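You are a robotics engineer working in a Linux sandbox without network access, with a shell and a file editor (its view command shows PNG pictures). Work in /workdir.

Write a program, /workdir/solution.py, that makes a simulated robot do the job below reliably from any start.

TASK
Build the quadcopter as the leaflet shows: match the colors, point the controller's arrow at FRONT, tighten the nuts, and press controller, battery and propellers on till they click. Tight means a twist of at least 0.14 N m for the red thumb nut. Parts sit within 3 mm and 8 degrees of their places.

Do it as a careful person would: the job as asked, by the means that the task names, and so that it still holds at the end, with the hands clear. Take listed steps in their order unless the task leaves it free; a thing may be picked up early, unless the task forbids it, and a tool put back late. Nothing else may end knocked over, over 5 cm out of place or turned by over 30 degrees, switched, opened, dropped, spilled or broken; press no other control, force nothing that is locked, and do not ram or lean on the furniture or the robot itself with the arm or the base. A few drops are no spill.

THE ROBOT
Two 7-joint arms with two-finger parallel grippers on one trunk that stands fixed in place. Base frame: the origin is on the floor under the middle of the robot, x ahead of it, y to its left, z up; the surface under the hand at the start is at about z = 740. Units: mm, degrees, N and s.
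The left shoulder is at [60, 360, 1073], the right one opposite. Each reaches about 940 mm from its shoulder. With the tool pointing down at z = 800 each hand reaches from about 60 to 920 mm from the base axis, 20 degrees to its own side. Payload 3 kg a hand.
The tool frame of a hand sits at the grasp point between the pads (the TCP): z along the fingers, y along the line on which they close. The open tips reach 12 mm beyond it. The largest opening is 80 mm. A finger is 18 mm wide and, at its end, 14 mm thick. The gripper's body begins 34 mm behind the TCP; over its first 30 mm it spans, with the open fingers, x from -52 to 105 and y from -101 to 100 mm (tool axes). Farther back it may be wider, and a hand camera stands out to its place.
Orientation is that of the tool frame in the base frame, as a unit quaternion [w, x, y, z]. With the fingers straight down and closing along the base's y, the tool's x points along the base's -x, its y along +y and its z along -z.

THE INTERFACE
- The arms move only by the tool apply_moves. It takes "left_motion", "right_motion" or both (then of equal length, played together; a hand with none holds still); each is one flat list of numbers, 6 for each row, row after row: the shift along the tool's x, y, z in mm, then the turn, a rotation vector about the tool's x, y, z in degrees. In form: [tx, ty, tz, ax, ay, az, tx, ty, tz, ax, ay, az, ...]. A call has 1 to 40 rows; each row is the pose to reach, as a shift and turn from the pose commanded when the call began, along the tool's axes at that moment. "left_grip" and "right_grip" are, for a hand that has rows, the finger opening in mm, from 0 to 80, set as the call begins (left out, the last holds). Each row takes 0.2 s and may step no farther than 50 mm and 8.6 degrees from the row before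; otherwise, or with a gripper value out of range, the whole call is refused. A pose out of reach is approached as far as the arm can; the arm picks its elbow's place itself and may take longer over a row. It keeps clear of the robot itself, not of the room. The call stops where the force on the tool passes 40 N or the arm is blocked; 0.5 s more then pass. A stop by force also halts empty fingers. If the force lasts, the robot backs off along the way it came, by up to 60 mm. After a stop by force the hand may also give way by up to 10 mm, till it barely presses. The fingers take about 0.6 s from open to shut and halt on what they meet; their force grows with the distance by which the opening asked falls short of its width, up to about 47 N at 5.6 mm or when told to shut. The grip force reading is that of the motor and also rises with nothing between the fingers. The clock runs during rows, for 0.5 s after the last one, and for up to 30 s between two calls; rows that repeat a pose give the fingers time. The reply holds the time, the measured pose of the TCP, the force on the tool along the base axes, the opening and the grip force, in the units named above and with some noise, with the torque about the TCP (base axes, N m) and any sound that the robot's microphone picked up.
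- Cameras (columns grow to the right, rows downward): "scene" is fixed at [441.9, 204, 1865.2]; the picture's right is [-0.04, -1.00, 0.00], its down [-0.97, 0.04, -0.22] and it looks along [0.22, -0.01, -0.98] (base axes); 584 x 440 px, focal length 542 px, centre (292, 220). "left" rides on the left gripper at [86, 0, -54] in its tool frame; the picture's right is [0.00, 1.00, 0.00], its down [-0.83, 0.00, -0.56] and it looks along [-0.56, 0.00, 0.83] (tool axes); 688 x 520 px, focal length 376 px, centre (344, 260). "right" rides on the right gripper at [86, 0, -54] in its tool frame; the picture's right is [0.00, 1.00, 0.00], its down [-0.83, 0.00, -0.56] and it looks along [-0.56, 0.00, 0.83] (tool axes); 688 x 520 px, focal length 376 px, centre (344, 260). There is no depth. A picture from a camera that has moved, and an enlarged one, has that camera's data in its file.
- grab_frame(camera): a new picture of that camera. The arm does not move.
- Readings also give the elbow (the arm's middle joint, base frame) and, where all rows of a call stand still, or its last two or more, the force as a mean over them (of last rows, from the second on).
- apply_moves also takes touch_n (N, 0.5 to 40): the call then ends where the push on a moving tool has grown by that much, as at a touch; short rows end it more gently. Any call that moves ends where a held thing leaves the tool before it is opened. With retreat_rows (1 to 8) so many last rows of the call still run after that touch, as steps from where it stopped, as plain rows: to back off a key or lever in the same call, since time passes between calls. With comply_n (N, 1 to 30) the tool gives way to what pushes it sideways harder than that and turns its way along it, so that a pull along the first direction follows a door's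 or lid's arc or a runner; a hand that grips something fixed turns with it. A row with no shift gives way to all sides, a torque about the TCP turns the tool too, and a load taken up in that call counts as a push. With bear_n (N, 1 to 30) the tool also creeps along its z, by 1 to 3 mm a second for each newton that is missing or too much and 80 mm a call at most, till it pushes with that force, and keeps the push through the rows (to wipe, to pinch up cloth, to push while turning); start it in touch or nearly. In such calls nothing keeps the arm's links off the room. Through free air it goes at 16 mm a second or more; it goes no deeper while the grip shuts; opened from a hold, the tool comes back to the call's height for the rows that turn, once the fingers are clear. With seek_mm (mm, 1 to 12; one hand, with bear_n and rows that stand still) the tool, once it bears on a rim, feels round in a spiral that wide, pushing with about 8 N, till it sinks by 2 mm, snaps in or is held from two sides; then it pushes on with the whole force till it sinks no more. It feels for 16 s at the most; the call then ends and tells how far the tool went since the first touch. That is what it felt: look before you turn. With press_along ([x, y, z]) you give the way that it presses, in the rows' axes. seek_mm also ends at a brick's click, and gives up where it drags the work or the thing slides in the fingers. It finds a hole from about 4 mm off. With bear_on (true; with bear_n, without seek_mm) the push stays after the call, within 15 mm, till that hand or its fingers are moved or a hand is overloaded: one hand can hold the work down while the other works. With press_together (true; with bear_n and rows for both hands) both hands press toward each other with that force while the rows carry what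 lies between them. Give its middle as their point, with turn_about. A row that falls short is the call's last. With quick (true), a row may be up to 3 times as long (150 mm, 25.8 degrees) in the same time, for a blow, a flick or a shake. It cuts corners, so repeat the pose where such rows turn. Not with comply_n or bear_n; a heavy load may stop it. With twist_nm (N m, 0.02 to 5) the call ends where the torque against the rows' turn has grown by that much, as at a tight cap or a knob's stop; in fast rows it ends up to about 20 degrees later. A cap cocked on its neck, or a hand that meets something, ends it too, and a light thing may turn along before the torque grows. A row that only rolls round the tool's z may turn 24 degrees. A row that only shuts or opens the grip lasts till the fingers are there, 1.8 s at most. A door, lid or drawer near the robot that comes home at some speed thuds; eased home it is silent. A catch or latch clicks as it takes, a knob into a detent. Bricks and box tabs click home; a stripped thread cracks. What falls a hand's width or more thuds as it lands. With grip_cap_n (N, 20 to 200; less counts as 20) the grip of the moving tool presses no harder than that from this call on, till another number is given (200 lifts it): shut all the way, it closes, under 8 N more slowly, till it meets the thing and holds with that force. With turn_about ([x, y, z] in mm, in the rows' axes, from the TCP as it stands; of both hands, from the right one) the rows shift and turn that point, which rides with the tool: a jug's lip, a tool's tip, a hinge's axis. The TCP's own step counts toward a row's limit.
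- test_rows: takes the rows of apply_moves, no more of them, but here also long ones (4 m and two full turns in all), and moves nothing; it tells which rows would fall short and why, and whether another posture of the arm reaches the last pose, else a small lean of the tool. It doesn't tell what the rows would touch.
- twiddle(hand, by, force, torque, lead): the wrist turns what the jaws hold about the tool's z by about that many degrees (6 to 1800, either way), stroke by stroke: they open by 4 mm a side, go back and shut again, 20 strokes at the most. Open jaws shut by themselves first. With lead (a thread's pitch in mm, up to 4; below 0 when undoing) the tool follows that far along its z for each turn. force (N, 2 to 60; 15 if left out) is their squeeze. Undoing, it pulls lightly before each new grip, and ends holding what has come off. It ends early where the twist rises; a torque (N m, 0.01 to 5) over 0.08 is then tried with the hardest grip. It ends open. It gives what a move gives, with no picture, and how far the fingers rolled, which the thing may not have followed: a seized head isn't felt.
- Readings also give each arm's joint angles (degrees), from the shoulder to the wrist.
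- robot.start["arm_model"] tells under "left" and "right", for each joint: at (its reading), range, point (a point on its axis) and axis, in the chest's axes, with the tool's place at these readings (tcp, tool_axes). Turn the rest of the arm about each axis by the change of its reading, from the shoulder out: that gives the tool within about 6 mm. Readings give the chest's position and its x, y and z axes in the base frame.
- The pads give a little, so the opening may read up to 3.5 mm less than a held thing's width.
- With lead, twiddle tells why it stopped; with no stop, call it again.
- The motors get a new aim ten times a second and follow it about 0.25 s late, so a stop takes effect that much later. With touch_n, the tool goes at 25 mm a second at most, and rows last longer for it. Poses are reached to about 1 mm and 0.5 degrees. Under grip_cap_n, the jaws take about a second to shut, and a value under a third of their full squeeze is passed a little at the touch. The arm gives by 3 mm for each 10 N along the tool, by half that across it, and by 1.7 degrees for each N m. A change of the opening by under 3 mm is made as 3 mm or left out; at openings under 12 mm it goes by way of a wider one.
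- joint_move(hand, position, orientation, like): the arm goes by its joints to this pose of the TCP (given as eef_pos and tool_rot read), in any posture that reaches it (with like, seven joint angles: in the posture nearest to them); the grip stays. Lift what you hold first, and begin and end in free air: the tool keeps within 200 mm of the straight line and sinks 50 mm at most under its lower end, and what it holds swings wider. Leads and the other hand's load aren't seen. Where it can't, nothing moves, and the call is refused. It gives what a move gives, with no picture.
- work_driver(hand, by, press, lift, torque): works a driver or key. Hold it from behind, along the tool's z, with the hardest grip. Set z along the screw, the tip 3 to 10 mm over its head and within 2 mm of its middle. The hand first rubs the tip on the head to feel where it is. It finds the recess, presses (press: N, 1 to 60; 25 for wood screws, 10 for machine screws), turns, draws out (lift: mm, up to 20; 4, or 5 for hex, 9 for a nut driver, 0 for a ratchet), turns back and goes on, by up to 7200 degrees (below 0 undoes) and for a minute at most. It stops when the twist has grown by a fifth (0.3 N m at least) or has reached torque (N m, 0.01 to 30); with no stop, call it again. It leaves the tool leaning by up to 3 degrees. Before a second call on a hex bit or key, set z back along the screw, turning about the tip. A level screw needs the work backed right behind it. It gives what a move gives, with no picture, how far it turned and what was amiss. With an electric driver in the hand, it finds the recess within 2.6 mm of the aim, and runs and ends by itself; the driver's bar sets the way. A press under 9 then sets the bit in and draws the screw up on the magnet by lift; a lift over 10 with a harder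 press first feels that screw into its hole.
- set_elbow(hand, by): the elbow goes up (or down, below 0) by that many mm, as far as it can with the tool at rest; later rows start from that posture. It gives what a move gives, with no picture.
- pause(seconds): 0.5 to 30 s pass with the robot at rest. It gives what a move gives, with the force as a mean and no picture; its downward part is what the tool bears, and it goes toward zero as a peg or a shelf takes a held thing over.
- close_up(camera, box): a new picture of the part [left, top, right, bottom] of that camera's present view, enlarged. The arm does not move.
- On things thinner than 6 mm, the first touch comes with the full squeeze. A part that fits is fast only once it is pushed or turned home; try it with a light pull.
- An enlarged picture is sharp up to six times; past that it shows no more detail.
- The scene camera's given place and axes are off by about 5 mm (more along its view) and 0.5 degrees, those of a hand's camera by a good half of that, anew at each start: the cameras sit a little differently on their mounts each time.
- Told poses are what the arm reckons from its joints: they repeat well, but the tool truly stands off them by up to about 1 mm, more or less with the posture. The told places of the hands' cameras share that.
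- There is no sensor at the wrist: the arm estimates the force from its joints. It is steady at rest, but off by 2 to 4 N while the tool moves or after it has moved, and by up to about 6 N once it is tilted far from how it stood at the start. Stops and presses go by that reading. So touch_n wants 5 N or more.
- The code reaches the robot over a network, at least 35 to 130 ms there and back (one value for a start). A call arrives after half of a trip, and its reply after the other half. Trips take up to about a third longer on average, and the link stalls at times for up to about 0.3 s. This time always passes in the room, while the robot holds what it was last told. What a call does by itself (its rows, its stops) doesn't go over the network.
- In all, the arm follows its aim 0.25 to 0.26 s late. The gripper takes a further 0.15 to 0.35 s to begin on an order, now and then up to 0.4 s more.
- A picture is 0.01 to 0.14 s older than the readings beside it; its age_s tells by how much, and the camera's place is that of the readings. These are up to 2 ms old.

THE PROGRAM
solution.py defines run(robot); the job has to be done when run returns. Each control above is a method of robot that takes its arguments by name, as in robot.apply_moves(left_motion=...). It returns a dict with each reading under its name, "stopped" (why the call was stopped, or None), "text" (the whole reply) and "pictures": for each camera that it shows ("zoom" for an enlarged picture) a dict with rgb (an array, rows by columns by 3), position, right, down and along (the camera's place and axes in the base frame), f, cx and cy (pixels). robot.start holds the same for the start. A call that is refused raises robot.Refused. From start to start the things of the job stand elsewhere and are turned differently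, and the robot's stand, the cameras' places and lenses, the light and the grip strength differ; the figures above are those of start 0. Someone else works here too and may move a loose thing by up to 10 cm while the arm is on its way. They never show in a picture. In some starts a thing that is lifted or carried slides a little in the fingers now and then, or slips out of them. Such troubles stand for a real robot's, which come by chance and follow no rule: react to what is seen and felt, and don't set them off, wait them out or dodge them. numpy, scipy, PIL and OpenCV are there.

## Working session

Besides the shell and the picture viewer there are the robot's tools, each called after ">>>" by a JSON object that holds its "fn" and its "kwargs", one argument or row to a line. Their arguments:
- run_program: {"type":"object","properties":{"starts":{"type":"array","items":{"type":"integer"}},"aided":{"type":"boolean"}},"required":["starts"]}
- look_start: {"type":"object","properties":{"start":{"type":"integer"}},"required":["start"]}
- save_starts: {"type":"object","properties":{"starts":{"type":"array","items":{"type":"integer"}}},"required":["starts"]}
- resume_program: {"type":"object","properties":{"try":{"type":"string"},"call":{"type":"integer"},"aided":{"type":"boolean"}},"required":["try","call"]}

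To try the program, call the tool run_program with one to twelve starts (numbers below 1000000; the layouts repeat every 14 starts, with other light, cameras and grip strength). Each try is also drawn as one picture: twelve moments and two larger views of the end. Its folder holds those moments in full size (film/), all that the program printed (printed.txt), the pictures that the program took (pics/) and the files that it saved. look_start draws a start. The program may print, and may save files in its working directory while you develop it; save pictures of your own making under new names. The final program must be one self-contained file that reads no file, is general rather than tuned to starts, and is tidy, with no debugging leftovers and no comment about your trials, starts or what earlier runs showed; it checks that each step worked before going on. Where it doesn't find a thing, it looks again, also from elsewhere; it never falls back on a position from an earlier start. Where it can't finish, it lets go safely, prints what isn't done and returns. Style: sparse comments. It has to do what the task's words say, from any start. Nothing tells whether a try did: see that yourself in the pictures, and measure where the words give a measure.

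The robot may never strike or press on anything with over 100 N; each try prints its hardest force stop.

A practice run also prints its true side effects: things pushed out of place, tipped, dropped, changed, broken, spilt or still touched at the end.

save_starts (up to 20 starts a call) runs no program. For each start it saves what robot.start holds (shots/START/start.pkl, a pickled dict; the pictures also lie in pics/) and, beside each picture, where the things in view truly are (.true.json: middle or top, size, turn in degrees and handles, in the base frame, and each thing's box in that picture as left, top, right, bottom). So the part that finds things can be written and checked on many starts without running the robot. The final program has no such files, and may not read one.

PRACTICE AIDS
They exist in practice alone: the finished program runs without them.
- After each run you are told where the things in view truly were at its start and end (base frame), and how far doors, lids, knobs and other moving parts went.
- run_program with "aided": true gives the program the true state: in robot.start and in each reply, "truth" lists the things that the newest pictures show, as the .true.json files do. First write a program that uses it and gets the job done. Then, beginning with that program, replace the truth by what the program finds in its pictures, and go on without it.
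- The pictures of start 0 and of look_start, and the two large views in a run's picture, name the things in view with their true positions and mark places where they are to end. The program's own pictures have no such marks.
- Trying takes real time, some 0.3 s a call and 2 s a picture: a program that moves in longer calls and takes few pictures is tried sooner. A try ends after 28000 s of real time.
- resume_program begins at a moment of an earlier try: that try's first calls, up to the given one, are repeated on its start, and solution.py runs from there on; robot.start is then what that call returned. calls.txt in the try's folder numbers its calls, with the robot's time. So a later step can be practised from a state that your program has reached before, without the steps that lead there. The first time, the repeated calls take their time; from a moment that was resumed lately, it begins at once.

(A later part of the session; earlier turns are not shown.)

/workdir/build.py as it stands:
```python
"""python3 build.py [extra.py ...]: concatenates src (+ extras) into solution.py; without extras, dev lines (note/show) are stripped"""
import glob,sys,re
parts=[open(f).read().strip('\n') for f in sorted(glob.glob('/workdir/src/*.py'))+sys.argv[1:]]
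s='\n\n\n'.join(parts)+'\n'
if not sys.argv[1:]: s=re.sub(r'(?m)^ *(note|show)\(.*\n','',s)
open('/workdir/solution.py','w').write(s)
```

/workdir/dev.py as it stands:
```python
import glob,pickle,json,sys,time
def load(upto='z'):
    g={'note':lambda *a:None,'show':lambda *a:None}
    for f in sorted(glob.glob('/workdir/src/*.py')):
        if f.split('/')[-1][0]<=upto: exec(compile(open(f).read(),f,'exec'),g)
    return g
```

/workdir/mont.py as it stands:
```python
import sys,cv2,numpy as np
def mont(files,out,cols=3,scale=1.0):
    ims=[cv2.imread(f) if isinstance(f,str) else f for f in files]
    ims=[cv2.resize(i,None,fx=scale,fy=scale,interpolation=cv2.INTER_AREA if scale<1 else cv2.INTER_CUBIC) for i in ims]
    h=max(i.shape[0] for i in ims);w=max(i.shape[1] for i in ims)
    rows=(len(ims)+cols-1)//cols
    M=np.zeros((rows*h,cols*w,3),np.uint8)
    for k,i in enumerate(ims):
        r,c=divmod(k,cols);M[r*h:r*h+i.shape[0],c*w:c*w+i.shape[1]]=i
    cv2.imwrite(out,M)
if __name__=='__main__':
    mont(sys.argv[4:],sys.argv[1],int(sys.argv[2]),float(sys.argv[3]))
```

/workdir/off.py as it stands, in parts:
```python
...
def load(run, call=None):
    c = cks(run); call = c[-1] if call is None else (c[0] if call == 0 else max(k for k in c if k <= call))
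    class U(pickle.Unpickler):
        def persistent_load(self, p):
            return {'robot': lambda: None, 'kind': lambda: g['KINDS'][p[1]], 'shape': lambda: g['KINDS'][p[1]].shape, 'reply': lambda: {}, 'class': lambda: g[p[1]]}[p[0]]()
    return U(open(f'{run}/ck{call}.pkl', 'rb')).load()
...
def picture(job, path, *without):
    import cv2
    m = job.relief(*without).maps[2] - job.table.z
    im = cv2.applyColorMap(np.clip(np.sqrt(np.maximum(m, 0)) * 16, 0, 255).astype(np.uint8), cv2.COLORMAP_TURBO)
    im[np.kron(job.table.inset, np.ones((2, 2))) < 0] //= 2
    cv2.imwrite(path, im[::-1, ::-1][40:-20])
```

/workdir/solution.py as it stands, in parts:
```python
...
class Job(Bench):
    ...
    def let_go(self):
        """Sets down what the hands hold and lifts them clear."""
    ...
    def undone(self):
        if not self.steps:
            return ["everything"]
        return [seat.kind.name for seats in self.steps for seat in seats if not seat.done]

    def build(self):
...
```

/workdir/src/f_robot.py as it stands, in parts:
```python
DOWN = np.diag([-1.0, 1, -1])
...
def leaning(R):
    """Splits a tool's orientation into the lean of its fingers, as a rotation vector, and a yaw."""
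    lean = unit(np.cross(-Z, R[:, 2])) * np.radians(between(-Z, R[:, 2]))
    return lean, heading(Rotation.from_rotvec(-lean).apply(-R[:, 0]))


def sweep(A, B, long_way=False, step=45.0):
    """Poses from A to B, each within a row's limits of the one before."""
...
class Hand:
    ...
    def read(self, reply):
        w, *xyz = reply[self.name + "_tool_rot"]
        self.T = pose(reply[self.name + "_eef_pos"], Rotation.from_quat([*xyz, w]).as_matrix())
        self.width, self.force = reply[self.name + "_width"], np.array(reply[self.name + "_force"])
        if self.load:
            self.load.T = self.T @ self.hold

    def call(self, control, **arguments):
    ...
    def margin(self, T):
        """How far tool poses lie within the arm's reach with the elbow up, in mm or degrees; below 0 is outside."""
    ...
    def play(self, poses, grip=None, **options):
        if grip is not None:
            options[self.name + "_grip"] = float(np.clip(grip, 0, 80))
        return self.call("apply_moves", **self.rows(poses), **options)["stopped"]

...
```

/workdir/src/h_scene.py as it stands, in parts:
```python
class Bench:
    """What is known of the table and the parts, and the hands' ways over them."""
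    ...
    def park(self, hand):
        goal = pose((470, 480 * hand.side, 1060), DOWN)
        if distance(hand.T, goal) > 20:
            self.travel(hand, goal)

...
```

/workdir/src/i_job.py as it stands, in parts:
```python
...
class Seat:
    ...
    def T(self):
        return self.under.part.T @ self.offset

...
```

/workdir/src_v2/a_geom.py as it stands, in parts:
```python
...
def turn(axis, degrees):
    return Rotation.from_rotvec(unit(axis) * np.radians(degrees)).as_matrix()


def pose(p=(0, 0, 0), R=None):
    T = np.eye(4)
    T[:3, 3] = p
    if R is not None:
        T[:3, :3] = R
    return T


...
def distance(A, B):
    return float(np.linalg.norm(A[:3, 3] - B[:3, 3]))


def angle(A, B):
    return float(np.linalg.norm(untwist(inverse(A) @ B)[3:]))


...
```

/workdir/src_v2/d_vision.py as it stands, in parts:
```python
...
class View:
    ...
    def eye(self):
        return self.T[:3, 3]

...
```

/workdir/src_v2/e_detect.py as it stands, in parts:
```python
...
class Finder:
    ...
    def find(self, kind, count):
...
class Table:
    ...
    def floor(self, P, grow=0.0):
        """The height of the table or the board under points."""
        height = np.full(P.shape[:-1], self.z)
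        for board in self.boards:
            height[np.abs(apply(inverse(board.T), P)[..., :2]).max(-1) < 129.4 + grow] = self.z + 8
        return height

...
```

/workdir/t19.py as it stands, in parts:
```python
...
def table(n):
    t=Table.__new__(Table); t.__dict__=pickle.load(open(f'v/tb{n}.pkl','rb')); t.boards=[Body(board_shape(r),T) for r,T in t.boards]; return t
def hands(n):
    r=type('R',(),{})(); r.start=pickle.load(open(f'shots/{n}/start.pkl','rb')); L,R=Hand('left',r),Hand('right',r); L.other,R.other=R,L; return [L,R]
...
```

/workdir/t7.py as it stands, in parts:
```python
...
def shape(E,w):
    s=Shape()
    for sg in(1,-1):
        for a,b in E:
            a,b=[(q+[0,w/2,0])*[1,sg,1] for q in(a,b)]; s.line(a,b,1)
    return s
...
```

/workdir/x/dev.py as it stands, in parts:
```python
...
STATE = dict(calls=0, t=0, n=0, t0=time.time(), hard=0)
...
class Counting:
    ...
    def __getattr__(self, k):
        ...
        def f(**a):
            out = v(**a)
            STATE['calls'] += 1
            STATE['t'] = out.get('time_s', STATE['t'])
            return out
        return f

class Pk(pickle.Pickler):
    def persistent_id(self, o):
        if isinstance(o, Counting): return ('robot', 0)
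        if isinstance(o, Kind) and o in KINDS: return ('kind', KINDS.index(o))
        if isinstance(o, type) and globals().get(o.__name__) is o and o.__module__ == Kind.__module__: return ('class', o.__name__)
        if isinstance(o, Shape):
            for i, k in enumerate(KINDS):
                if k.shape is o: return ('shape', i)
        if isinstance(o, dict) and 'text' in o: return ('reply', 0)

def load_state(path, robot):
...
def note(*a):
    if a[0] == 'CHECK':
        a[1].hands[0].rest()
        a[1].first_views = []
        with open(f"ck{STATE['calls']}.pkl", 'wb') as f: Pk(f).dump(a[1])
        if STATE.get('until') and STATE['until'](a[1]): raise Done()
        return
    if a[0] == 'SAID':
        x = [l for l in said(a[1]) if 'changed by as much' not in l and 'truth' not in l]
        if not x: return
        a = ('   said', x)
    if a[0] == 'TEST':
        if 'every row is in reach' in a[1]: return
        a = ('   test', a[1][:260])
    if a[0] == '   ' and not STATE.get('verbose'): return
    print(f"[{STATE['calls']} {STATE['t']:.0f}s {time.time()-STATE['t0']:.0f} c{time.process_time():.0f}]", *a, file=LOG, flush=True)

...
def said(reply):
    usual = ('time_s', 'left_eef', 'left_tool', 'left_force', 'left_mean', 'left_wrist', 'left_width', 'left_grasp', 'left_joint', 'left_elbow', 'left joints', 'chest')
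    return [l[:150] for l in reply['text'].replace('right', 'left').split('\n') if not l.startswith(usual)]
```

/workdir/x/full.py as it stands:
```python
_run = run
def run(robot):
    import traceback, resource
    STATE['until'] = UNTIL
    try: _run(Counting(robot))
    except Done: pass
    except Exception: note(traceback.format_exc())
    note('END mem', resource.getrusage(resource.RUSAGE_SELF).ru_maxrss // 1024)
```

```bash
cd /workdir
for s in 28 34; do echo == $s; grep -n "brace" runs/021_start$s/dev.txt | head -1; awk '/brace/{f=1} f' runs/021_start$s/dev.txt | head -24 | cut -c1-330; done
```

```text
== 28
220:[530 809s 961 c89] brace left -2.4 [False False  True False] [[ -0.43  -0.44  -0.79]
[530 809s 961 c89] brace left -2.4 [False False  True False] [[ -0.43  -0.44  -0.79]
 [726.95 148.19 788.19]]
[532 814s 965 c89] TROUBLE the right hand was stopped: it fell short
[544 827s 977 c90]    test left hand would fall short: row 16, 17, 18, 19, 20, 21, 22, 23, 24, 25, 26, 27 (row 16: joint 7 at its end (1 is at the shoulder); short by 2.0 mm and 77.0 degrees; another posture of the arm reaches the last pose)
[545 827s 978 c90]    test left hand would fall short: row 16, 17, 18, 19, 20, 21, 22, 23, 24, 25, 26 (row 16: joint 7 at its end (1 is at the shoulder); short by 2.0 mm and 78.0 degrees; another posture of the arm reaches the last pose)
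[546 827s 979 c90]    test left hand would fall short: row 19, 20, 21, 22, 23, 24, 25, 26, 27, 28, 29 (row 19: joint 7 at its end (1 is at the shoulder); short by 2.0 mm and 91.0 degrees; another posture of the arm reaches the last pose)
[555 844s 993 c90]    test right hand would fall short: row 16, 17, 18, 19, 20, 21, 22, 23, 24, 25, 26, 27, 28 (row 16: joint 7 at its end (1 is at the shoulder); short by 3.0 mm and 150.0 degrees; another posture of the arm reaches the last pose)
[556 844s 994 c90]    test right hand would fall short: row 16, 17, 18, 19, 20, 21, 22, 23, 24, 25, 26, 27, 28 (row 16: joint 7 at its end (1 is at the shoulder); short by 4.0 mm and 152.0 degrees; another posture of the arm reaches the last pose)
[557 844s 995 c90]    test right hand would fall short: row 19, 20, 21, 22, 23, 24, 25, 26, 27, 28, 29, 30, 31, 32 (row 19: joint 7 at its end (1 is at the shoulder); short by 4.0 mm and 156.0 degrees; another posture of the arm reaches the last pose)
[558 844s 995 c90]    test right hand would fall short: row 8, 9, 10, 11, 12, 13, 14, 15, 16, 17, 18, 19 (row 8: joint 7 at its end (1 is at the shoulder); short by 15.0 mm and 4.0 degrees; another posture of the arm reaches the last pose)
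[559 844s 995 c90]    test right hand would fall short: row 8, 9, 10, 11, 12, 13, 14, 15, 16, 17, 18, 19 (row 8: joint 7 at its end (1 is at the shoulder); short by 14.0 mm and 5.0 degrees; another posture of the arm reaches the last pose)
[560 844s 995 c90]    test right hand would fall short: row 8, 9, 10, 11, 12, 13, 14, 15, 16, 17, 18, 19, 20, 21, 22, 23, 24, 25 (row 8: joint 7 at its end (1 is at the shoulder); short by 8.0 mm and 3.0 degrees; another posture of the arm reaches the last pose)
[562 852s 1000 c90]    unwind [-59.9, 18.7, 76.7, 119.2, -21.6, 58.1, -120.7] [ 606.3 -237.5 1022.7]
[570 858s 1007 c91]   reg [0.75, 0.66] [] [0.4 0.4 0.5 0.2 0.2 0.2]
[570 858s 1008 c92] survey [] []
[571 862s 1011 c92] brace left -2.3 [False False  True False] [[ -0.43  -0.43  -0.79]
 [727.14 148.59 788.84]]
[574 870s 1017 c93]    test left hand would fall short: row 3, 4, 5, 6, 7, 8, 9, 10, 11, 12, 13, 14, 15, 16, 17, 18, 19, 20 (row 3: joint 2, 7 at its end (1 is at the shoulder); short by 6.0 mm and 4.0 degrees; another posture of the arm reaches the last pose)
[575 870s 1018 c93]    test left hand would fall short: row 3, 4, 5, 6, 7, 8, 9, 10, 11, 12, 13, 14, 15, 16, 17, 18, 19, 20 (row 3: joint 2, 7 at its end (1 is at the shoulder); short by 6.0 mm and 4.0 degrees; another posture of the arm reaches the last pose)
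[576 870s 1019 c93]    test left hand would fall short: row 3, 4, 5, 6, 7, 8, 9, 10, 11, 12, 13, 14, 15, 16, 17, 18, 19, 20 (row 3: joint 2, 7 at its end (1 is at the shoulder); short by 10.0 mm and 7.0 degrees; another posture of the arm reaches the last pose)
[579 876s 1024 c93]   reg [0.7] [] [ 0.  -0.2 -0.  -0.1 -0.2  0.1]
[582 883s 1031 c93]   grip 26.7 27.6 [ 0.3  0.4 -0.7 -0.1  0.  -0. ]
[583 883s 1033 c93]    test right hand would fall short: row 15, 16, 17, 18, 19, 20, 21 (row 15: joint 7 at its end (1 is at the shoulder); short by 4.0 mm and 45.0 degrees; another posture of the arm reaches the last pose)
[584 883s 1035 c93]    test right hand would fall short: row 15, 16, 17, 18, 19, 20, 21 (row 15: joint 7 at its end (1 is at the shoulder); short by 4.0 mm and 47.0 degrees; another posture of the arm reaches the last pose)
== 34
241:[601 913s 1058 c115] brace left -2.6 [False False  True False] [[ -0.43  -0.44  -0.79]
[601 913s 1058 c115] brace left -2.6 [False False  True False] [[ -0.43  -0.44  -0.79]
 [723.99 164.58 787.7 ]]
[606 923s 1066 c115]   reg [0.68] [] [-1.1 -0.3  1.1 -0.2 -0.1 -0.2]
[609 930s 1072 c115]   grip 26.6 27.6 [ 1.  -0.1 -0.   0.1  0.1  0.2]
[610 930s 1073 c115]    test right hand would fall short: row 15, 16, 17, 18, 19, 20, 21 (row 15: joint 7 at its end (1 is at the shoulder); short by 6.0 mm and 45.0 degrees; another posture of the arm reaches the last pose)
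[611 930s 1075 c115]    test right hand would fall short: row 15, 16, 17, 18, 19, 20, 21 (row 15: joint 7 at its end (1 is at the shoulder); short by 4.0 mm and 49.0 degrees; another posture of the arm reaches the last pose)
[612 930s 1076 c115]    test right hand would fall short: row 15, 16, 17, 18, 19, 20, 21 (row 15: joint 7 at its end (1 is at the shoulder); short by 4.0 mm and 49.0 degrees; another posture of the arm reaches the last pose)
[613 930s 1077 c115]    test right hand would fall short: row 21, 22, 23, 24, 25, 26 (row 21: joint 7 at its end (1 is at the shoulder); short by 14.0 mm and 3.0 degrees; another posture of the arm reaches the last pose)
[614 930s 1077 c115]    test right hand would fall short: row 21, 22, 23, 24, 25, 26 (row 21: joint 7 at its end (1 is at the shoulder); short by 13.0 mm and 4.0 degrees; another posture of the arm reaches the last pose)
[615 930s 1078 c115]    test right hand would fall short: row 21, 22, 23, 24, 25, 26, 27 (row 21: joint 7 at its end (1 is at the shoulder); short by 6.0 mm and 2.0 degrees; another posture of the arm reaches the last pose)
[617 936s 1102 c115]    unwind [-39.6, 58.6, 95.5, 115.0, -59.1, 81.5, -123.4] [ 510.8  -26.7 1023.1]
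[618 936s 1103 c115]    test right hand would fall short: row 14, 15 (row 14: joint 7 at its end (1 is at the shoulder); short by 0.0 mm and 82.0 degrees; another posture of the arm reaches the last pose)
[619 936s 1104 c115]    test right hand would fall short: row 14, 15 (row 14: joint 7 at its end (1 is at the shoulder); short by 0.0 mm and 82.0 degrees; another posture of the arm reaches the last pose)
[620 936s 1105 c115]    test right hand would fall short: row 14, 15 (row 14: joint 7 at its end (1 is at the shoulder); short by 0.0 mm and 82.0 degrees; another posture of the arm reaches the last pose)
[621 936s 1106 c115]    test right hand would fall short: row 15, 16, 17, 18, 19, 20, 21, 22, 31 (row 15: joint 7 at its end (1 is at the shoulder); short by 2.0 mm and 89.0 degrees; another posture of the arm reaches the last pose)
[622 936s 1107 c115]    test right hand would fall short: row 15, 16, 17, 18, 19, 20, 21, 22, 31 (row 15: joint 7 at its end (1 is at the shoulder); short by 2.0 mm and 89.0 degrees; another posture of the arm reaches the last pose)
[623 936s 1109 c115]    test right hand would fall short: row 15, 16, 17, 18, 19, 20, 21, 22, 31 (row 15: joint 7 at its end (1 is at the shoulder); short by 2.0 mm and 89.0 degrees; another posture of the arm reaches the last pose)
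[623 936s 1109 c115] TROUBLE the right hand does not reach its goal
[629 942s 1121 c115]    test right hand would fall short: row 30, 31, 32, 33, 34, 35 (row 30: joint 2, 7 at its end (1 is at the shoulder); short by 6.0 mm and 122.0 degrees; another posture of the arm reaches the last pose)
[630 942s 1122 c115]    test right hand would fall short: row 30, 31, 32, 33, 34, 35 (row 30: joint 2, 7 at its end (1 is at the shoulder); short by 8.0 mm and 122.0 degrees; another posture of the arm reaches the last pose)
[631 942s 1123 c115]    test right hand would fall short: row 30, 31, 32, 33, 34, 35 (row 30: joint 2, 7 at its end (1 is at the shoulder); short by 8.0 mm and 122.0 degrees; another posture of the arm reaches the last pose)
[632 942s 1123 c115]    test right hand would fall short: row 14, 15, 16, 17, 18, 19, 20, 21, 22, 23, 24, 25, 26, 27, 28, 29 (row 14: joint 2, 7 at its end (1 is at the shoulder); short by 4.0 mm and 1.0 degrees; another posture of the arm reaches the last pose)
[633 942s 1123 c115]    test right hand would fall short: row 13, 14, 15, 16, 17, 18, 19, 20, 21, 22, 23, 24, 25, 26, 27, 28, 29 (row 13: joint 7 at its end (1 is at the shoulder); short by 13.0 mm and 5.0 degrees; another posture of the arm reaches the last pose)
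[634 942s 1123 c115]    test right hand would fall short: row 13, 14, 15, 16, 17, 18, 19, 20, 21, 22, 23, 24, 25, 26, 27, 28, 29 (row 13: joint 7 at its end (1 is at the shoulder); short by 13.0 mm and 5.0 degrees; another posture of the arm reaches the last pose)
```

```bash
cd /workdir && grep -v "  reg\|  hold" runs/021_start33/dev.txt | head -90 | cut -c1-240
```

```text
[30 32s 25 c1] mount left [ 2.5  1.8 -5.  -0.1  0.1  0.2] 0.9
[30 32s 25 c1] mount right [ 2.4  3.1  3.9 -0.   0.  -0.1] 0.94
[30 32s 111 c33] survey [('orange a', 0.53, 0)] []
[32 63s 131 c33]    test right hand would fall short: row 35, 36, 37, 38 (row 35: joint 7 at its end (1 is at the shoulder); short by 1.0 mm and 63.0 degrees; another posture of the arm reaches the last pose)
[33 63s 132 c33]    test right hand would fall short: row 35, 36, 37, 38 (row 35: joint 7 at its end (1 is at the shoulder); short by 2.0 mm and 63.0 degrees; another posture of the arm reaches the last pose)
[34 63s 133 c33]    test right hand would fall short: row 36, 37, 38 (row 36: joint 7 at its end (1 is at the shoulder); short by 1.0 mm and 61.0 degrees; another posture of the arm reaches the last pose)
[35 63s 133 c33]    test right hand would fall short: row 23, 24, 25, 26, 27, 28, 29, 30, 31, 32, 33, 34, 35, 36 (row 23: joint 7 at its end (1 is at the shoulder); short by 4.0 mm and 4.0 degrees; another posture of the arm reaches the las
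[36 63s 134 c33]    test right hand would fall short: row 24, 25, 26, 27, 28, 29, 30, 31, 32, 33, 34, 35, 36 (row 24: joint 7 at its end (1 is at the shoulder); short by 6.0 mm and 6.0 degrees; another posture of the arm reaches the last po
[37 63s 134 c33]    test right hand would fall short: row 25, 26, 27, 28, 29, 30, 31, 32, 33, 34, 35, 36, 37 (row 25: joint 7 at its end (1 is at the shoulder); short by 5.0 mm and 4.0 degrees; another posture of the arm reaches the last po
[39 69s 137 c33]    unwind [-71.5, -52.2, 86.9, 115.6, 54.1, 76.9, 16.4] [ 535.8  -64.8 1023. ]
[45 76s 145 c35] examine plate [694. -29. 772.] [(array([694., -29., 772.]), 0.91, 0)]
[46 79s 147 c35] site 2.9 0.4 [640.   0.]
[51 89s 156 c36]   pick plate 0.92 [-0.2 -0.3 -0.1  0.   0.  -0.1]
[54 96s 160 c36]   grip 15.5 15.8 [ 0.8 -0.3 -0.2  0.1 -0.1  0.1]
[60 105s 170 c36]   put 1.6 [-0.6 -0.2  0.3] 0
[71 123s 186 c38] examine plate [640.  -0. 772.] [(array([640.,  -1., 772.]), 0.89, 0)]
[72 126s 188 c39] site 0.4 0.4 [639.96051864  -0.61082275]
[78 135s 197 c40] examine orange arm [772. 366. 777.] [(array([772., 366., 777.]), 0.74, 0)]
[79 137s 198 c40] site 0.4 0.4 [639.96051864  -0.61082275]
[79 137s 209 c48] plan blue arm left 0.3 True [771. 308. 777.] 0 17.8 tilts 7 8
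[82 149s 217 c49]   pick blue arm 0.75 [-0.1  0.1 -0.2  0.   0.   0.1]
[85 156s 221 c49]   grip 17.4 17.8 [-0.2 -0.4  0.2 -0.3 -0.2  0.2]
[99 172s 241 c49]   in [ 0.18 -0.3  -0.14 -0.04  0.02 -0.2 ] [-1.9 -0.4  4.8]
[103 175s 245 c49]   check 0.82 [ 0.3 -0.1 -0.5] 0.5
[104 176s 246 c50] plan orange arm left 0.2 True [772. 366. 777.] 0 17.8 tilts 0 0
[107 180s 249 c50]   pick orange arm 0.76 [ 0.2 -0.6 -0.1  0.  -0.   0.1]
[110 187s 253 c50]   grip 17.4 17.8 [ 0.4  0.5 -0.  -0.1 -0.2 -0.1]
[113 192s 264 c50] TROUBLE the left hand was stopped: it fell short
[116 198s 275 c50]    said ['heard: thud', 'stops so far: 1, the hardest at 40 N', 'stopped in row 19 (left hand): the force on the tool passed its limit at 40 N (the readings are from after the stop); the commanded pose is now the me']
[117 199s 277 c50]    said ['stops so far: 1, the hardest at 40 N']
[118 200s 278 c50]    said ['stops so far: 1, the hardest at 40 N']
[119 202s 280 c50]    said ['stops so far: 1, the hardest at 40 N']
[120 203s 281 c50]    said ['stops so far: 1, the hardest at 40 N']
[121 204s 282 c50]    said ['stops so far: 1, the hardest at 40 N']
[123 212s 288 c50]    said ['stops so far: 1, the hardest at 40 N']
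[127 215s 291 c50]    said ['stops so far: 1, the hardest at 40 N']
[130 215s 293 c50]    test left hand would fall short: row 16, 17, 18, 19, 20, 21, 22, 23, 24, 25, 26, 27 (row 16: joint 7 at its end (1 is at the shoulder); short by 3.0 mm and 75.0 degrees; another posture of the arm reaches the last pose
[131 215s 294 c50]    test left hand would fall short: row 16, 17, 18, 19, 20, 21, 22, 23, 24, 25, 26 (row 16: joint 7 at its end (1 is at the shoulder); short by 2.0 mm and 77.0 degrees; another posture of the arm reaches the last pose)
[132 215s 295 c50]    test left hand would fall short: row 19, 20, 21, 22, 23, 24, 25, 26, 27, 28, 29 (row 19: joint 7 at its end (1 is at the shoulder); short by 2.0 mm and 90.0 degrees; another posture of the arm reaches the last pose)
[134 223s 299 c50]    said ['stops so far: 1, the hardest at 40 N']
[137 223s 301 c50]    test right hand would fall short: row 18, 19, 20, 21, 22, 23 (row 18: joint 1, 7 at its end (1 is at the shoulder); short by 3.0 mm and 77.0 degrees; another posture of the arm reaches the last pose)
[138 223s 302 c50]    test right hand would fall short: row 18, 19, 20, 21, 22, 23 (row 18: joint 1, 7 at its end (1 is at the shoulder); short by 3.0 mm and 77.0 degrees; another posture of the arm reaches the last pose)
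[139 223s 303 c50]    test right hand would fall short: row 21, 22, 23, 24, 25, 26, 27 (row 21: joint 1, 7 at its end (1 is at the shoulder); short by 2.0 mm and 75.0 degrees; another posture of the arm reaches the last pose)
[140 223s 303 c50]    test right hand would fall short: row 17, 18, 19, 20, 21, 22, 23, 24, 25, 26, 27, 28 (row 17: joint 1, 7 at its end (1 is at the shoulder); short by 7.0 mm and 5.0 degrees; another posture of the arm reaches the last p
[141 223s 303 c50]    test right hand would fall short: row 17, 18, 19, 20, 21, 22, 23, 24, 25, 26, 27, 28 (row 17: joint 1, 7 at its end (1 is at the shoulder); short by 5.0 mm and 3.0 degrees; another posture of the arm reaches the last p
[142 223s 304 c50]    test right hand would fall short: row 27, 28, 29, 30, 31, 32, 33, 34, 35 (row 27: joint 1, 7 at its end (1 is at the shoulder); short by 8.0 mm and 6.0 degrees; another posture of the arm reaches the last pose)
[143 225s 304 c50]    said ['stops so far: 1, the hardest at 40 N']
[144 231s 308 c50]    said ['stops so far: 1, the hardest at 40 N']
[144 231s 308 c50]    unwind [66.0, 29.4, -83.8, 118.1, 33.4, 62.7, 56.4] [ 610.7 -462.3 1022.8]
[146 236s 311 c50]    said ['stops so far: 1, the hardest at 40 N']
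[149 236s 313 c50]    test right hand would fall short: row 16, 17, 18, 19, 20, 21, 22, 23, 24, 25, 26, 27, 28 (row 16: joint 7 at its end (1 is at the shoulder); short by 4.0 mm and 153.0 degrees; another posture of the arm reaches the las
[150 236s 314 c50]    test right hand would fall short: row 16, 17, 18, 19, 20, 21, 22, 23, 24, 25, 26, 27, 28 (row 16: joint 7 at its end (1 is at the shoulder); short by 3.0 mm and 153.0 degrees; another posture of the arm reaches the las
[151 236s 315 c50]    test right hand would fall short: row 19, 20, 21, 22, 23, 24, 25, 26, 27, 28, 29, 30, 31, 32 (row 19: joint 7 at its end (1 is at the shoulder); short by 4.0 mm and 157.0 degrees; another posture of the arm reaches the
[152 236s 315 c50]    test right hand would fall short: row 8, 9, 10, 11, 12, 13, 14, 15, 16, 17, 18, 19 (row 8: joint 7 at its end (1 is at the shoulder); short by 16.0 mm and 5.0 degrees; another posture of the arm reaches the last pose)
[153 236s 315 c50]    test right hand would fall short: row 7, 8, 9, 10, 11, 12, 13, 14, 15, 16, 17, 18, 19 (row 7: joint 7 at its end (1 is at the shoulder); short by 4.0 mm and 1.0 degrees; another posture of the arm reaches the last pose
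[154 236s 315 c50]    test right hand would fall short: row 8, 9, 10, 11, 12, 13, 14, 15, 16, 17, 18, 19, 20, 21, 22, 23, 24, 25 (row 8: joint 7 at its end (1 is at the shoulder); short by 8.0 mm and 3.0 degrees; another posture of the arm 
[155 237s 316 c50]    said ['stops so far: 1, the hardest at 40 N']
[156 243s 319 c50]    said ['stops so far: 1, the hardest at 40 N']
[156 243s 319 c50]    unwind [-59.4, 18.8, 76.5, 118.9, -21.5, 58.5, -120.6] [ 606.  -235.7 1023.1]
[158 246s 321 c50]    said ['stops so far: 1, the hardest at 40 N']
[162 249s 324 c51]    said ['stops so far: 1, the hardest at 40 N']
[164 249s 326 c51] follow [-13.8 -60.8  -0.    0.   -0.  -69.6] 0.79
[164 249s 355 c79] survey [('blue arm', 0.75, 96), ('orange a', 0.66, 97), ('orange a', 0.62, 62), ('spacer', 0.55, 0)] []
[165 279s 370 c80]    said ['stops so far: 1, the hardest at 40 N']
[166 279s 371 c80]    test right hand would fall short: row 18, 19, 20, 21, 22, 23, 24 (row 18: joint 7 at its end (1 is at the shoulder); short by 7.0 mm and 93.0 degrees; another posture of the arm reaches the last pose)
[167 279s 372 c80]    test right hand would fall short: row 18, 19, 20, 21, 22, 23, 24 (row 18: joint 7 at its end (1 is at the shoulder); short by 8.0 mm and 93.0 degrees; another posture of the arm reaches the last pose)
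[168 279s 373 c80]    test right hand would fall short: row 18, 19, 20, 21, 22, 23, 24 (row 18: joint 7 at its end (1 is at the shoulder); short by 9.0 mm and 102.0 degrees; another posture of the arm reaches the last pose)
[169 279s 373 c80]    test right hand would fall short: row 20, 21, 22, 23, 24, 25, 26, 27, 28 (row 20: joint 7 at its end (1 is at the shoulder); short by 24.0 mm and 5.0 degrees; another posture of the arm reaches the last pose)
[170 279s 373 c80]    test right hand would fall short: row 19, 20, 21, 22, 23, 24, 25, 26, 27, 28 (row 19: joint 7 at its end (1 is at the shoulder); short by 3.0 mm and 1.0 degrees; another posture of the arm reaches the last pose)
[171 279s 374 c80]    test right hand would fall short: row 21, 22, 23, 24, 25, 26, 27, 28, 29 (row 21: joint 7 at its end (1 is at the shoulder); short by 16.0 mm and 3.0 degrees; another posture of the arm reaches the last pose)
[172 281s 374 c80]    said ['stops so far: 1, the hardest at 40 N']
[173 285s 377 c80]    said ['stops so far: 1, the hardest at 40 N']
[173 285s 377 c80]    unwind [49.9, 23.9, -80.6, 118.5, 27.4, 60.3, 34.2] [ 567.2 -597.7 1023. ]
[175 288s 379 c80]    said ['stops so far: 1, the hardest at 40 N']
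[178 292s 382 c80]    said ['stops so far: 1, the hardest at 40 N']
[179 292s 383 c80] examine orange arm [ 592. -667.  759.] []
[180 294s 383 c80]    said ['stops so far: 1, the hardest at 40 N']
[180 294s 390 c87] plan orange arm right 12.6 False [726. -88. 753.] 97 11.7 tilts 9 9
[182 306s 397 c87]    said ['stops so far: 1, the hardest at 40 N']
[183 306s 398 c87]   pick orange arm 0.69 [-0.4  0.2 -0.7  0.1  0.   0.5]
[184 308s 399 c87]    said ['stops so far: 1, the hardest at 40 N']
[185 311s 400 c87]    said ['stops so far: 1, the hardest at 40 N']
[186 312s 402 c87]    said ['stops so far: 1, the hardest at 40 N']
[186 312s 402 c87]   grip 10.7 11.7 [ 0.6 -0.1  0.5  0.3  0.2 -0. ]
[187 314s 403 c87]    said ['stops so far: 1, the hardest at 40 N']
[189 319s 409 c87]    said ['stops so far: 1, the hardest at 40 N']
[191 321s 412 c87]    said ['stops so far: 1, the hardest at 40 N']
[192 323s 414 c87]    said ['stops so far: 1, the hardest at 40 N']
[192 323s 414 c87]   put 0.8 [0.2 0.3 1. ] 97
[193 324s 415 c87]    said ['stops so far: 1, the hardest at 40 N']
```

```bash
cd /workdir && python3 - <<'E'
f='x/dev.py'
s=open(f).read()
s=s.replace("""            STATE['t'] = out.get('time_s', STATE['t'])
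""","""            STATE['t'] = out.get('time_s', STATE['t'])
            trace(k, a, out)
""")
s=s.replace("""class Pk(pickle""","""TRACE = open('trace.txt', 'w')
def trace(k, a, out):
    h = 'left' if 'left_motion' in a or a.get('hand') == 'left' else 'right'
    arg = {n: (f"{len(v)//6}rows" if n.endswith('motion') else v) for n, v in a.items()}
    line = f"{STATE['calls']} {STATE['t']:.1f} {k} {arg}"
    if h + '_eef_pos' in out and k != 'pause':
        w, *xyz = out[h + '_tool_rot']; lean, yaw = leaning(Rotation.from_quat([*xyz, w]).as_matrix())
        line += f" -> {out[h+'_eef_pos']} yaw {yaw:.1f} lean {np.degrees(lean[:2]).round(1)} w {out[h+'_width']} F {out[h+'_force']} q {np.round(out[h+'_joint angles']).astype(int).tolist()} {out['stopped'] or ''}"
    print(line, file=TRACE, flush=True)

class Pk(pickle""")
s=s.replace("and 'truth' not in l]","and 'truth' not in l and 'stops so far' not in l]")
s=s.replace("a = ('   test', a[1][:260])","a = ('   test', a[1][:5] + a[1][a[1].find('('):][:140].replace('(1 is at the shoulder)', ''))")
open(f,'w').write(s)
E
cat > x/kin.py <<'E'
def run(robot):
    robot = Counting(robot)
    b = Bench(robot)
    h = b.hands[1]
    def q(tag): print(tag, h.T[:3,3].round(), round(leaning(h.T[:3,:3])[1],1), np.round(h.reply['right_joint angles']).astype(int).tolist(), round(float(h.margin(h.T))), [l[:110] for l in said(h.reply)])
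    def go(p, yaw, long=False, R=np.eye(3), rep=1):
        P = list(sweep(h.T, pose(p, R @ turn(Z, yaw) @ DOWN), long)); P += [P[-1]] * rep
        h.play(P[:40]); q(f'go {yaw} err {distance(h.T, P[:40][-1]):.1f} {angle(h.T, P[:40][-1]):.1f}')
    b.park(b.hands[0])
    go((610, 30, 900), 0); go((610, 30, 900), -80, rep=0); go((610, 30, 900), -110); go((610, 30, 900), -130); go((610, 30, 900), -80); go((610, 30, 900), 0)
    go((610, 30, 900), 120, rep=0); go((610, 30, 900), 200); go((610, 30, 900), 240); go((610, 30, 900), 270);  go((610, 30, 900), 290); go((610, 30, 900), 200); go((610, 30, 900), 80)
    go((470, -480, 1060), 0); go((610, 30, 900), 0)
    h.call('set_elbow', hand='right', by=200); q('elbow')
    go((610, 30, 900), -130);  go((610, 30, 900), -70)
    h.call('set_elbow', hand='right', by=200); q('elbow')
    go((700, -100, 900), 0, R=turn(X, 50)); go((700, -100, 900), 90, R=turn(X, -50)); go((700, -100, 900), 90, R=turn(Y, 40)); go((700, -100, 900), 90, R=turn(Y, -70)); go((700, -100, 1020), 0)
    for hd, yaw in [(30, 150), (0, -80), (-20, 170)]:
        P = h.shoulder + 560 * turn(Z, hd)[:, 0] - 50 * Z
        x, y, z, w = Rotation.from_matrix(turn(Z, yaw) @ DOWN).as_quat().tolist()
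        try:
            h.call("joint_move", hand=h.name, position=P.tolist(), orientation=[w, x, y, z], like=[hd, 0, 0, 122, 0, 58, hd - yaw]); q(f'jm {hd} {yaw} t {h.reply["time_s"]}')
        except Trouble as e: print(e)
E
python3 build.py x/dev.py x/kin.py
```

```text
(no output)
```

>>> {"fn": "run_program", "kwargs": {
  "starts": [5]
}}

```text
start 5: the program ran to its end; ended at 89 s after 29 calls; force stops 0; side effects: none; picture: runs/022_start5/film.png
truly, at the start (base frame, mm): quadcopter belly plate middle [694.0, -29.0, 773.0], turned -175.0 degrees; orange motor arm middle [772.0, 366.0, 777.0], turned -1.0 degrees; deck spacer middle [777.0, 443.0, 750.0], turned -151.0 degrees; blue motor arm middle [771.0, 308.0, 777.0], turned -1.0 degrees; deck spacer middle [611.0, 340.0, 758.0], turned 122.0 degrees; orange motor arm middle [739.0, 155.0, 768.0], turned 0.0 degrees; deck spacer middle [651.0, 364.0, 758.0], turned -108.0 degrees; blue motor arm middle [770.0, 250.0, 777.0], turned -1.0 degrees; deck spacer middle [759.0, 407.0, 758.0], turned 125.0 degrees; battery deck middle [646.0, -265.0, 754.0], turned -87.0 degrees; orange propeller middle [778.0, -309.0, 757.0], turned 3.0 degrees; red thumb nut middle [679.0, -403.0, 758.0], turned -87.0 degrees; blue propeller middle [775.0, -251.0, 757.0], turned 3.0 degrees; red thumb nut middle [680.0, -443.0, 758.0], turned -162.0 degrees; orange propeller middle [781.0, -367.0, 757.0], turned 3.0 degrees; red thumb nut middle [625.0, -406.0, 758.0], turned -87.0 degrees
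truly, at the end (base frame, mm): quadcopter belly plate middle [694.0, -29.0, 773.0], turned -175.0 degrees; orange motor arm middle [772.0, 366.0, 777.0], turned -1.0 degrees; deck spacer middle [777.0, 443.0, 750.0], turned -151.0 degrees; blue motor arm middle [771.0, 308.0, 777.0], turned -1.0 degrees; deck spacer middle [611.0, 340.0, 758.0], turned 122.0 degrees; orange motor arm middle [739.0, 155.0, 768.0], turned 0.0 degrees; deck spacer middle [651.0, 364.0, 758.0], turned -108.0 degrees; blue motor arm middle [770.0, 250.0, 777.0], turned -1.0 degrees; deck spacer middle [759.0, 407.0, 758.0], turned 125.0 degrees; battery deck middle [646.0, -265.0, 754.0], turned -87.0 degrees; orange propeller middle [778.0, -309.0, 757.0], turned 3.0 degrees; red thumb nut middle [679.0, -403.0, 758.0], turned -87.0 degrees; blue propeller middle [775.0, -251.0, 757.0], turned 3.0 degrees; red thumb nut middle [680.0, -443.0, 758.0], turned -162.0 degrees; orange propeller middle [781.0, -367.0, 757.0], turned 3.0 degrees; red thumb nut middle [625.0, -406.0, 758.0], turned -87.0 degrees
0.] -109.6 [81, 51, -58, 95, 47, 62, 119] -18 []
go -130 err 0.7 10.3 [610.  30. 900.] -119.7 [91, 85, -90, 92, 84, 90, 119] -8 ['left hand out of reach, approached as far as the arm can: row 2 (row 2: joint 7 at its end (1 is at the should']
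go -80 err 0.7 0.3 [610.  30. 899.] -80.0 [91, 80, -86, 92, 81, 86, 79] -8 []
go 0 err 0.0 0.1 [610.  30. 900.] 0.1 [91, 77, -84, 92, 77, 83, 0] 38 []
go 120 err 0.7 0.2 [610.  30. 900.] 120.1 [90, 71, -78, 92, 71, 78, -119] 38 []
go 200 err 0.0 0.1 [610.  30. 900.] -160.1 [88, 65, -73, 93, 65, 73, -197] 32 []
go 240 err 0.8 0.2 [610.  30. 901.] -120.2 [43, 33, -9, 98, 6, 50, -208] -8 []
go 270 err 0.7 0.2 [610.  29. 900.] -89.8 [-10, 50, 57, 95, -47, 61, -209] -18 []
go 290 err 0.3 9.9 [610.  30. 900.] -79.9 [-21, 85, 90, 92, -85, 89, -209] -8 ['left hand out of reach, approached as far as the arm can: row 2 (row 2: joint 7 at its end (1 is at the should']
go 200 err 0.3 0.5 [610.  30. 900.] -159.8 [-20, 79, 85, 92, -79, 85, -129] 33 []
go 80 err 0.8 0.3 [610.  30. 899.] 80.2 [-19, 73, 80, 92, -73, 80, -10] 38 []
go 0 err 1.6 0.5 [ 469. -480. 1059.] -0.2 [-112, 70, 115, 137, -58, 91, 30] 46 []
go 0 err 2.6 0.4 [608.  30. 899.] 0.3 [-17, 64, 72, 94, -64, 72, 68] 37 []
elbow [609.  30. 898.] 0.2 [22, 34, 15, 98, -11, 50, 42] 37 ['left hand out of reach, approached as far as the arm can: row 1']
go -130 err 1.6 10.0 [609.  31. 900.] -120.0 [91, 89, -93, 92, 88, 93, 119] -7 ['left hand out of reach, approached as far as the arm can: row 17 (row 17: joint 7 at its end (1 is at the shou']
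go -70 err 0.7 0.4 [610.  30. 900.] -69.6 [91, 81, -87, 92, 81, 86, 69] 2 []
elbow [611.  30. 900.] -69.6 [40, 33, -5, 97, 4, 50, 103] 2 ['left hand out of reach, approached as far as the arm can: row 1']
go 0 err 1.3 0.4 [ 699. -100.  899.] -0.4 [-16, 41, 35, 102, 44, 41, -23] 42 []
go 90 err 0.6 0.3 [ 700. -100.  900.] 90.4 [33, 56, 2, 61, -41, 95, -48] 14 []
go 90 err 2.6 22.8 [ 698. -100.  900.] 90.0 [22, 74, 11, 23, -16, 114, -65] -16 ['left hand out of reach, approached as far as the arm can: row 7 (row 7: the arm is stretched; short by 2.0 mm ']
go 90 err 0.9 0.2 [ 700. -100.  901.] 90.0 [36, 30, -11, 113, -140, 36, 71] -15 []
go 0 err 1.5 0.3 [ 699.  -99. 1020.] 0.1 [11, 28, 14, 87, -8, 65, 26] 53 []
jm 30 150 t 76.3 [ 545.  -80. 1023.] 150.0 [22, 5, 8, 120, -1, 55, -119] 43 []
jm 0 -80 t 81.7 [ 620. -360. 1023.] -80.2 [4, 5, -4, 120, 0, 55, 80] 27 []
jm -20 170 t 88.8 [ 586. -551. 1023.] 169.9 [-16, 5, -4, 120, 0, 56, -190] 7 []
```

```bash
cd /workdir
cat > res.py <<'E'
"""res.py RUN CALL [until expr on job] [extra.py]: builds solution.py to go on from a checkpoint"""
import sys, os
run, call = sys.argv[1], int(sys.argv[2]); until = sys.argv[3] if len(sys.argv) > 3 else 'False'
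assert os.path.exists(f'{run}/ck{call}.pkl'), sorted(f for f in os.listdir(run) if f.startswith('ck'))
open('x/_res.py', 'w').write(f'''_Job = Job
def _make(robot):
    return load_state('/workdir/{run}/ck{call}.pkl', robot)
_src = run
def _resumed(robot):
    job = _make(robot)
    STATE['first'] = STATE['calls']
    job.build()
    job.let_go()
    for hand in job.hands: job.park(hand)
    print('undone', job.undone())
run = _resumed
UNTIL = lambda job: {until}
''')
os.system('python3 build.py x/dev.py x/_res.py ' + ' '.join(sys.argv[4:]) + ' x/full.py')
E
python3 res.py runs/021_start33 104 "True"; ls runs/021_start33/film | head -20
```

```text
00_0s.png
01_69s.png
02_107s.png
03_154s.png
04_224s.png
05_339s.png
06_418s.png
07_589s.png
08_810s.png
09_1002s.png
10_1182s.png
11_1357s.png
```

>>> {"fn": "resume_program", "kwargs": {
  "try": "021_start33",
  "call": 104
}}

```text
start 33: the program ran to its end; ended at 211 s after 17 calls; force stops 1, the hardest at 40 N; side effects: quad spacer on the floor; picture: runs/023_start33/film.png
truly, at the start (base frame, mm): quadcopter belly plate middle [694.0, -29.0, 773.0], turned -175.0 degrees; orange motor arm middle [772.0, 366.0, 777.0], turned -1.0 degrees; deck spacer middle [777.0, 443.0, 750.0], turned -151.0 degrees; blue motor arm middle [771.0, 308.0, 777.0], turned -1.0 degrees; deck spacer middle [611.0, 340.0, 758.0], turned 122.0 degrees; orange motor arm middle [739.0, 155.0, 768.0], turned 0.0 degrees; deck spacer middle [651.0, 364.0, 758.0], turned -108.0 degrees; blue motor arm middle [770.0, 250.0, 777.0], turned -1.0 degrees; deck spacer middle [759.0, 407.0, 758.0], turned 125.0 degrees; battery deck middle [646.0, -265.0, 754.0], turned -87.0 degrees; orange propeller middle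 [778.0, -309.0, 757.0], turned 3.0 degrees; red thumb nut middle [679.0, -403.0, 758.0], turned -87.0 degrees; blue propeller middle [775.0, -251.0, 757.0], turned 3.0 degrees; red thumb nut middle [680.0, -443.0, 758.0], turned -162.0 degrees; orange propeller middle [781.0, -367.0, 757.0], turned 3.0 degrees; red thumb nut middle [625.0, -406.0, 758.0], turned -87.0 degrees
truly, at the end (base frame, mm): quadcopter belly plate middle [641.0, -36.0, 773.0], turned -177.0 degrees; orange motor arm middle [797.0, 407.0, 757.0], turned -79.0 degrees; deck spacer middle [765.0, 695.0, 7.0], turned -101.0 degrees; blue motor arm middle [695.0, -86.0, 770.0], turned -44.0 degrees; deck spacer middle [590.0, 504.0, 758.0], turned 143.0 degrees; orange motor arm middle [771.0, -60.0, 753.0], turned 35.0 degrees; deck spacer middle [619.0, 541.0, 758.0], turned -87.0 degrees; blue motor arm middle [819.0, 80.0, 753.0], turned -40.0 degrees; deck spacer middle [705.0, 620.0, 758.0], turned 145.0 degrees; battery deck middle [646.0, -265.0, 754.0], turned -87.0 degrees; orange propeller middle [778.0, -309.0, 757.0], turned 3.0 degrees; red thumb nut middle [679.0, -403.0, 758.0], turned -87.0 degrees; blue propeller middle [775.0, -251.0, 757.0], turned 3.0 degrees; red thumb nut middle [680.0, -443.0, 758.0], turned -162.0 degrees; orange propeller middle [781.0, -367.0, 757.0], turned 3.0 degrees; red thumb nut middle [625.0, -406.0, 758.0], turned -87.0 degrees
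Trouble: the left hand was stopped: it fell short
```

```bash
cd /workdir; cut -c1-260 runs/023_start33/trace.txt; ls runs/023_start33/film
```

```text
105 0.0 test_rows {'left_motion': '13rows'}
106 187.8 apply_moves {'left_motion': '13rows', 'left_grip': 80.0} -> [770.9, 366.4, 833.4] yaw -1.0 lean [0.1 0.2] w 79.5 F [0.7, -0.1, 0.1] q [23, 50, -30, 85, 29, 52, -17] 
107 187.8 grab_frame {'camera': 'left'}
108 189.7 apply_moves {'left_motion': '3rows', 'left_grip': 27.8} -> [771.7, 366.0, 824.4] yaw -1.0 lean [-0.1 -0.2] w 28.1 F [0.8, -0.2, 0.9] q [23, 51, -29, 85, 29, 51, -17] 
109 192.9 apply_moves {'left_motion': '13rows', 'touch_n': 7.0} -> [771.1, 365.6, 778.5] yaw -1.0 lean [-0.1 -0.2] w 28.1 F [1.0, -0.6, 1.2] q [21, 56, -27, 84, 30, 48, -18] 
110 194.1 apply_moves {'left_motion': '1rows', 'left_grip': 0.0} -> [771.0, 365.6, 778.5] yaw -1.0 lean [-0.1 -0.2] w 17.4 F [0.9, -0.6, 1.0] q [21, 56, -27, 84, 31, 48, -18] 
111 195.5 apply_moves {'left_motion': '4rows'} -> [771.2, 365.3, 798.4] yaw -1.0 lean [-0.1 -0.2] w 17.4 F [0.6, -1.1, 0.4] q [21, 54, -28, 85, 30, 49, -17] 
112 195.5 test_rows {'left_motion': '18rows'}
113 199.8 apply_moves {'left_motion': '18rows'} -> [692.9, -51.0, 839.7] yaw -44.4 lean [-0.2  0.3] w 17.0 F [-1.3, 0.6, 8.5] q [46, 55, -19, 70, 19, 58, -20] 
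114 200.9 pause {'seconds': 0.5}
115 200.9 test_rows {'left_motion': '19rows'}
116 205.2 apply_moves {'left_motion': '19rows'} -> [776.5, 365.7, 832.7] yaw -1.3 lean [ 0.1 -0.7] w 17.4 F [-0.5, -0.5, 5.3] q [22, 50, -29, 85, 28, 51, -17] stopped in row 18 (left hand): the force on the tool passed its limit at 40 N (the readings are from 
117 206.3 apply_moves {'left_motion': '37rows', 'touch_n': 7.0} -> [776.7, 366.2, 832.7] yaw -1.3 lean [ 0.1 -0.7] w 17.4 F [0.2, 0.1, 1.4] q [22, 50, -28, 85, 28, 51, -17] stopped in row 2 (left hand): the force on the tool changed by as much as was asked; th
118 207.6 apply_moves {'left_motion': '1rows', 'left_grip': 28.4} -> [776.5, 365.9, 832.4] yaw -1.3 lean [ 0.1 -0.7] w 28.5 F [0.1, -0.4, 0.3] q [22, 50, -28, 85, 28, 51, -17] 
119 209.2 apply_moves {'left_motion': '5rows'} -> [775.8, 365.8, 887.5] yaw -1.3 lean [ 0.1 -0.7] w 28.5 F [1.4, 0.3, -0.2] q [23, 45, -30, 85, 25, 56, -15] 
120 210.3 pause {'seconds': 0.5}
121 211.4 pause {'seconds': 0.5}
00_0s.png
01_17s.png
02_32s.png
03_76s.png
04_89s.png
05_101s.png
06_113s.png
07_130s.png
08_146s.png
09_173s.png
10_194s.png
11_211s.png
```

```bash
cd /workdir && python3 mont.py v/m.png 2 1 runs/023_start33/film/10_194s.png runs/023_start33/film/11_211s.png; ls runs/023_start33 runs/023_start33/pics; python3 -c "
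from PIL import Image; print(Image.open('/workdir/v/m.png').size)"
```

```text
runs/023_start33:
calls.txt
ck121.pkl
dev.txt
film
film.png
pics
printed.txt
s0107_pick.jpg
solution.py
trace.txt

runs/023_start33/pics:
129_left.json
129_left.png
(1280, 400)
```

View /workdir/v/m.png

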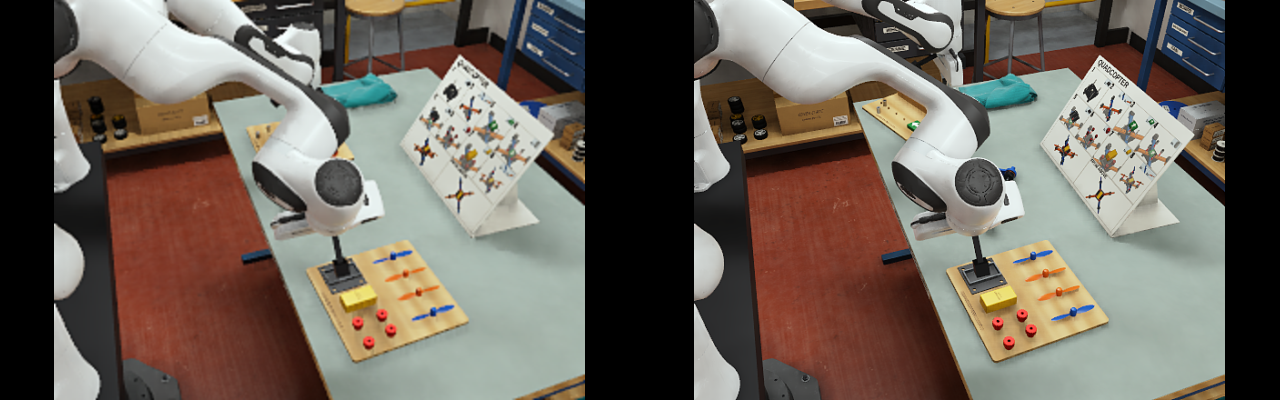

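```bash
cd /workdir && cat > x/look.py <<'E'
def run(robot):
    for c in ('left', 'right', 'scene'):
        cv2.imwrite(f'look_{c}.png', robot.grab_frame(camera=c)['pictures'][c]['rgb'][..., ::-1])
E
python3 build.py x/look.py; python3 - <<'E'
import off, numpy as np
g=off.g
job=off.load('runs/021_start33',104)
for b in job.table.boards: print(b.T[:3,3], g['heading'](b.T[:,0]), len(b.shape.solids))
for b in job.loose[:4]: print(b.kind.name,b.middle,b.T[:3,3],g['tilt'](b.T))
off.picture(job,'v/h.png')
E
```

```text
[ 711.72 -341.31  739.46] 2.6378580683882937 5
[717.85 280.29 739.24] -1.0964883237952203 6
blue arm [769.51 249.95 776.63] [811.19 249.17 747.04] 0.019160218412215466
orange arm [738.69 155.63 766.71] [786.42 155.98 748.4 ] 14.394094245840144
controller [646.03 189.37 753.11] [646.03 189.37 747.1 ] 0.0029234845339620908
battery [ 650.29 -347.37  758.72] [ 650.29 -347.37  747.17] 0.004124508203489214
```

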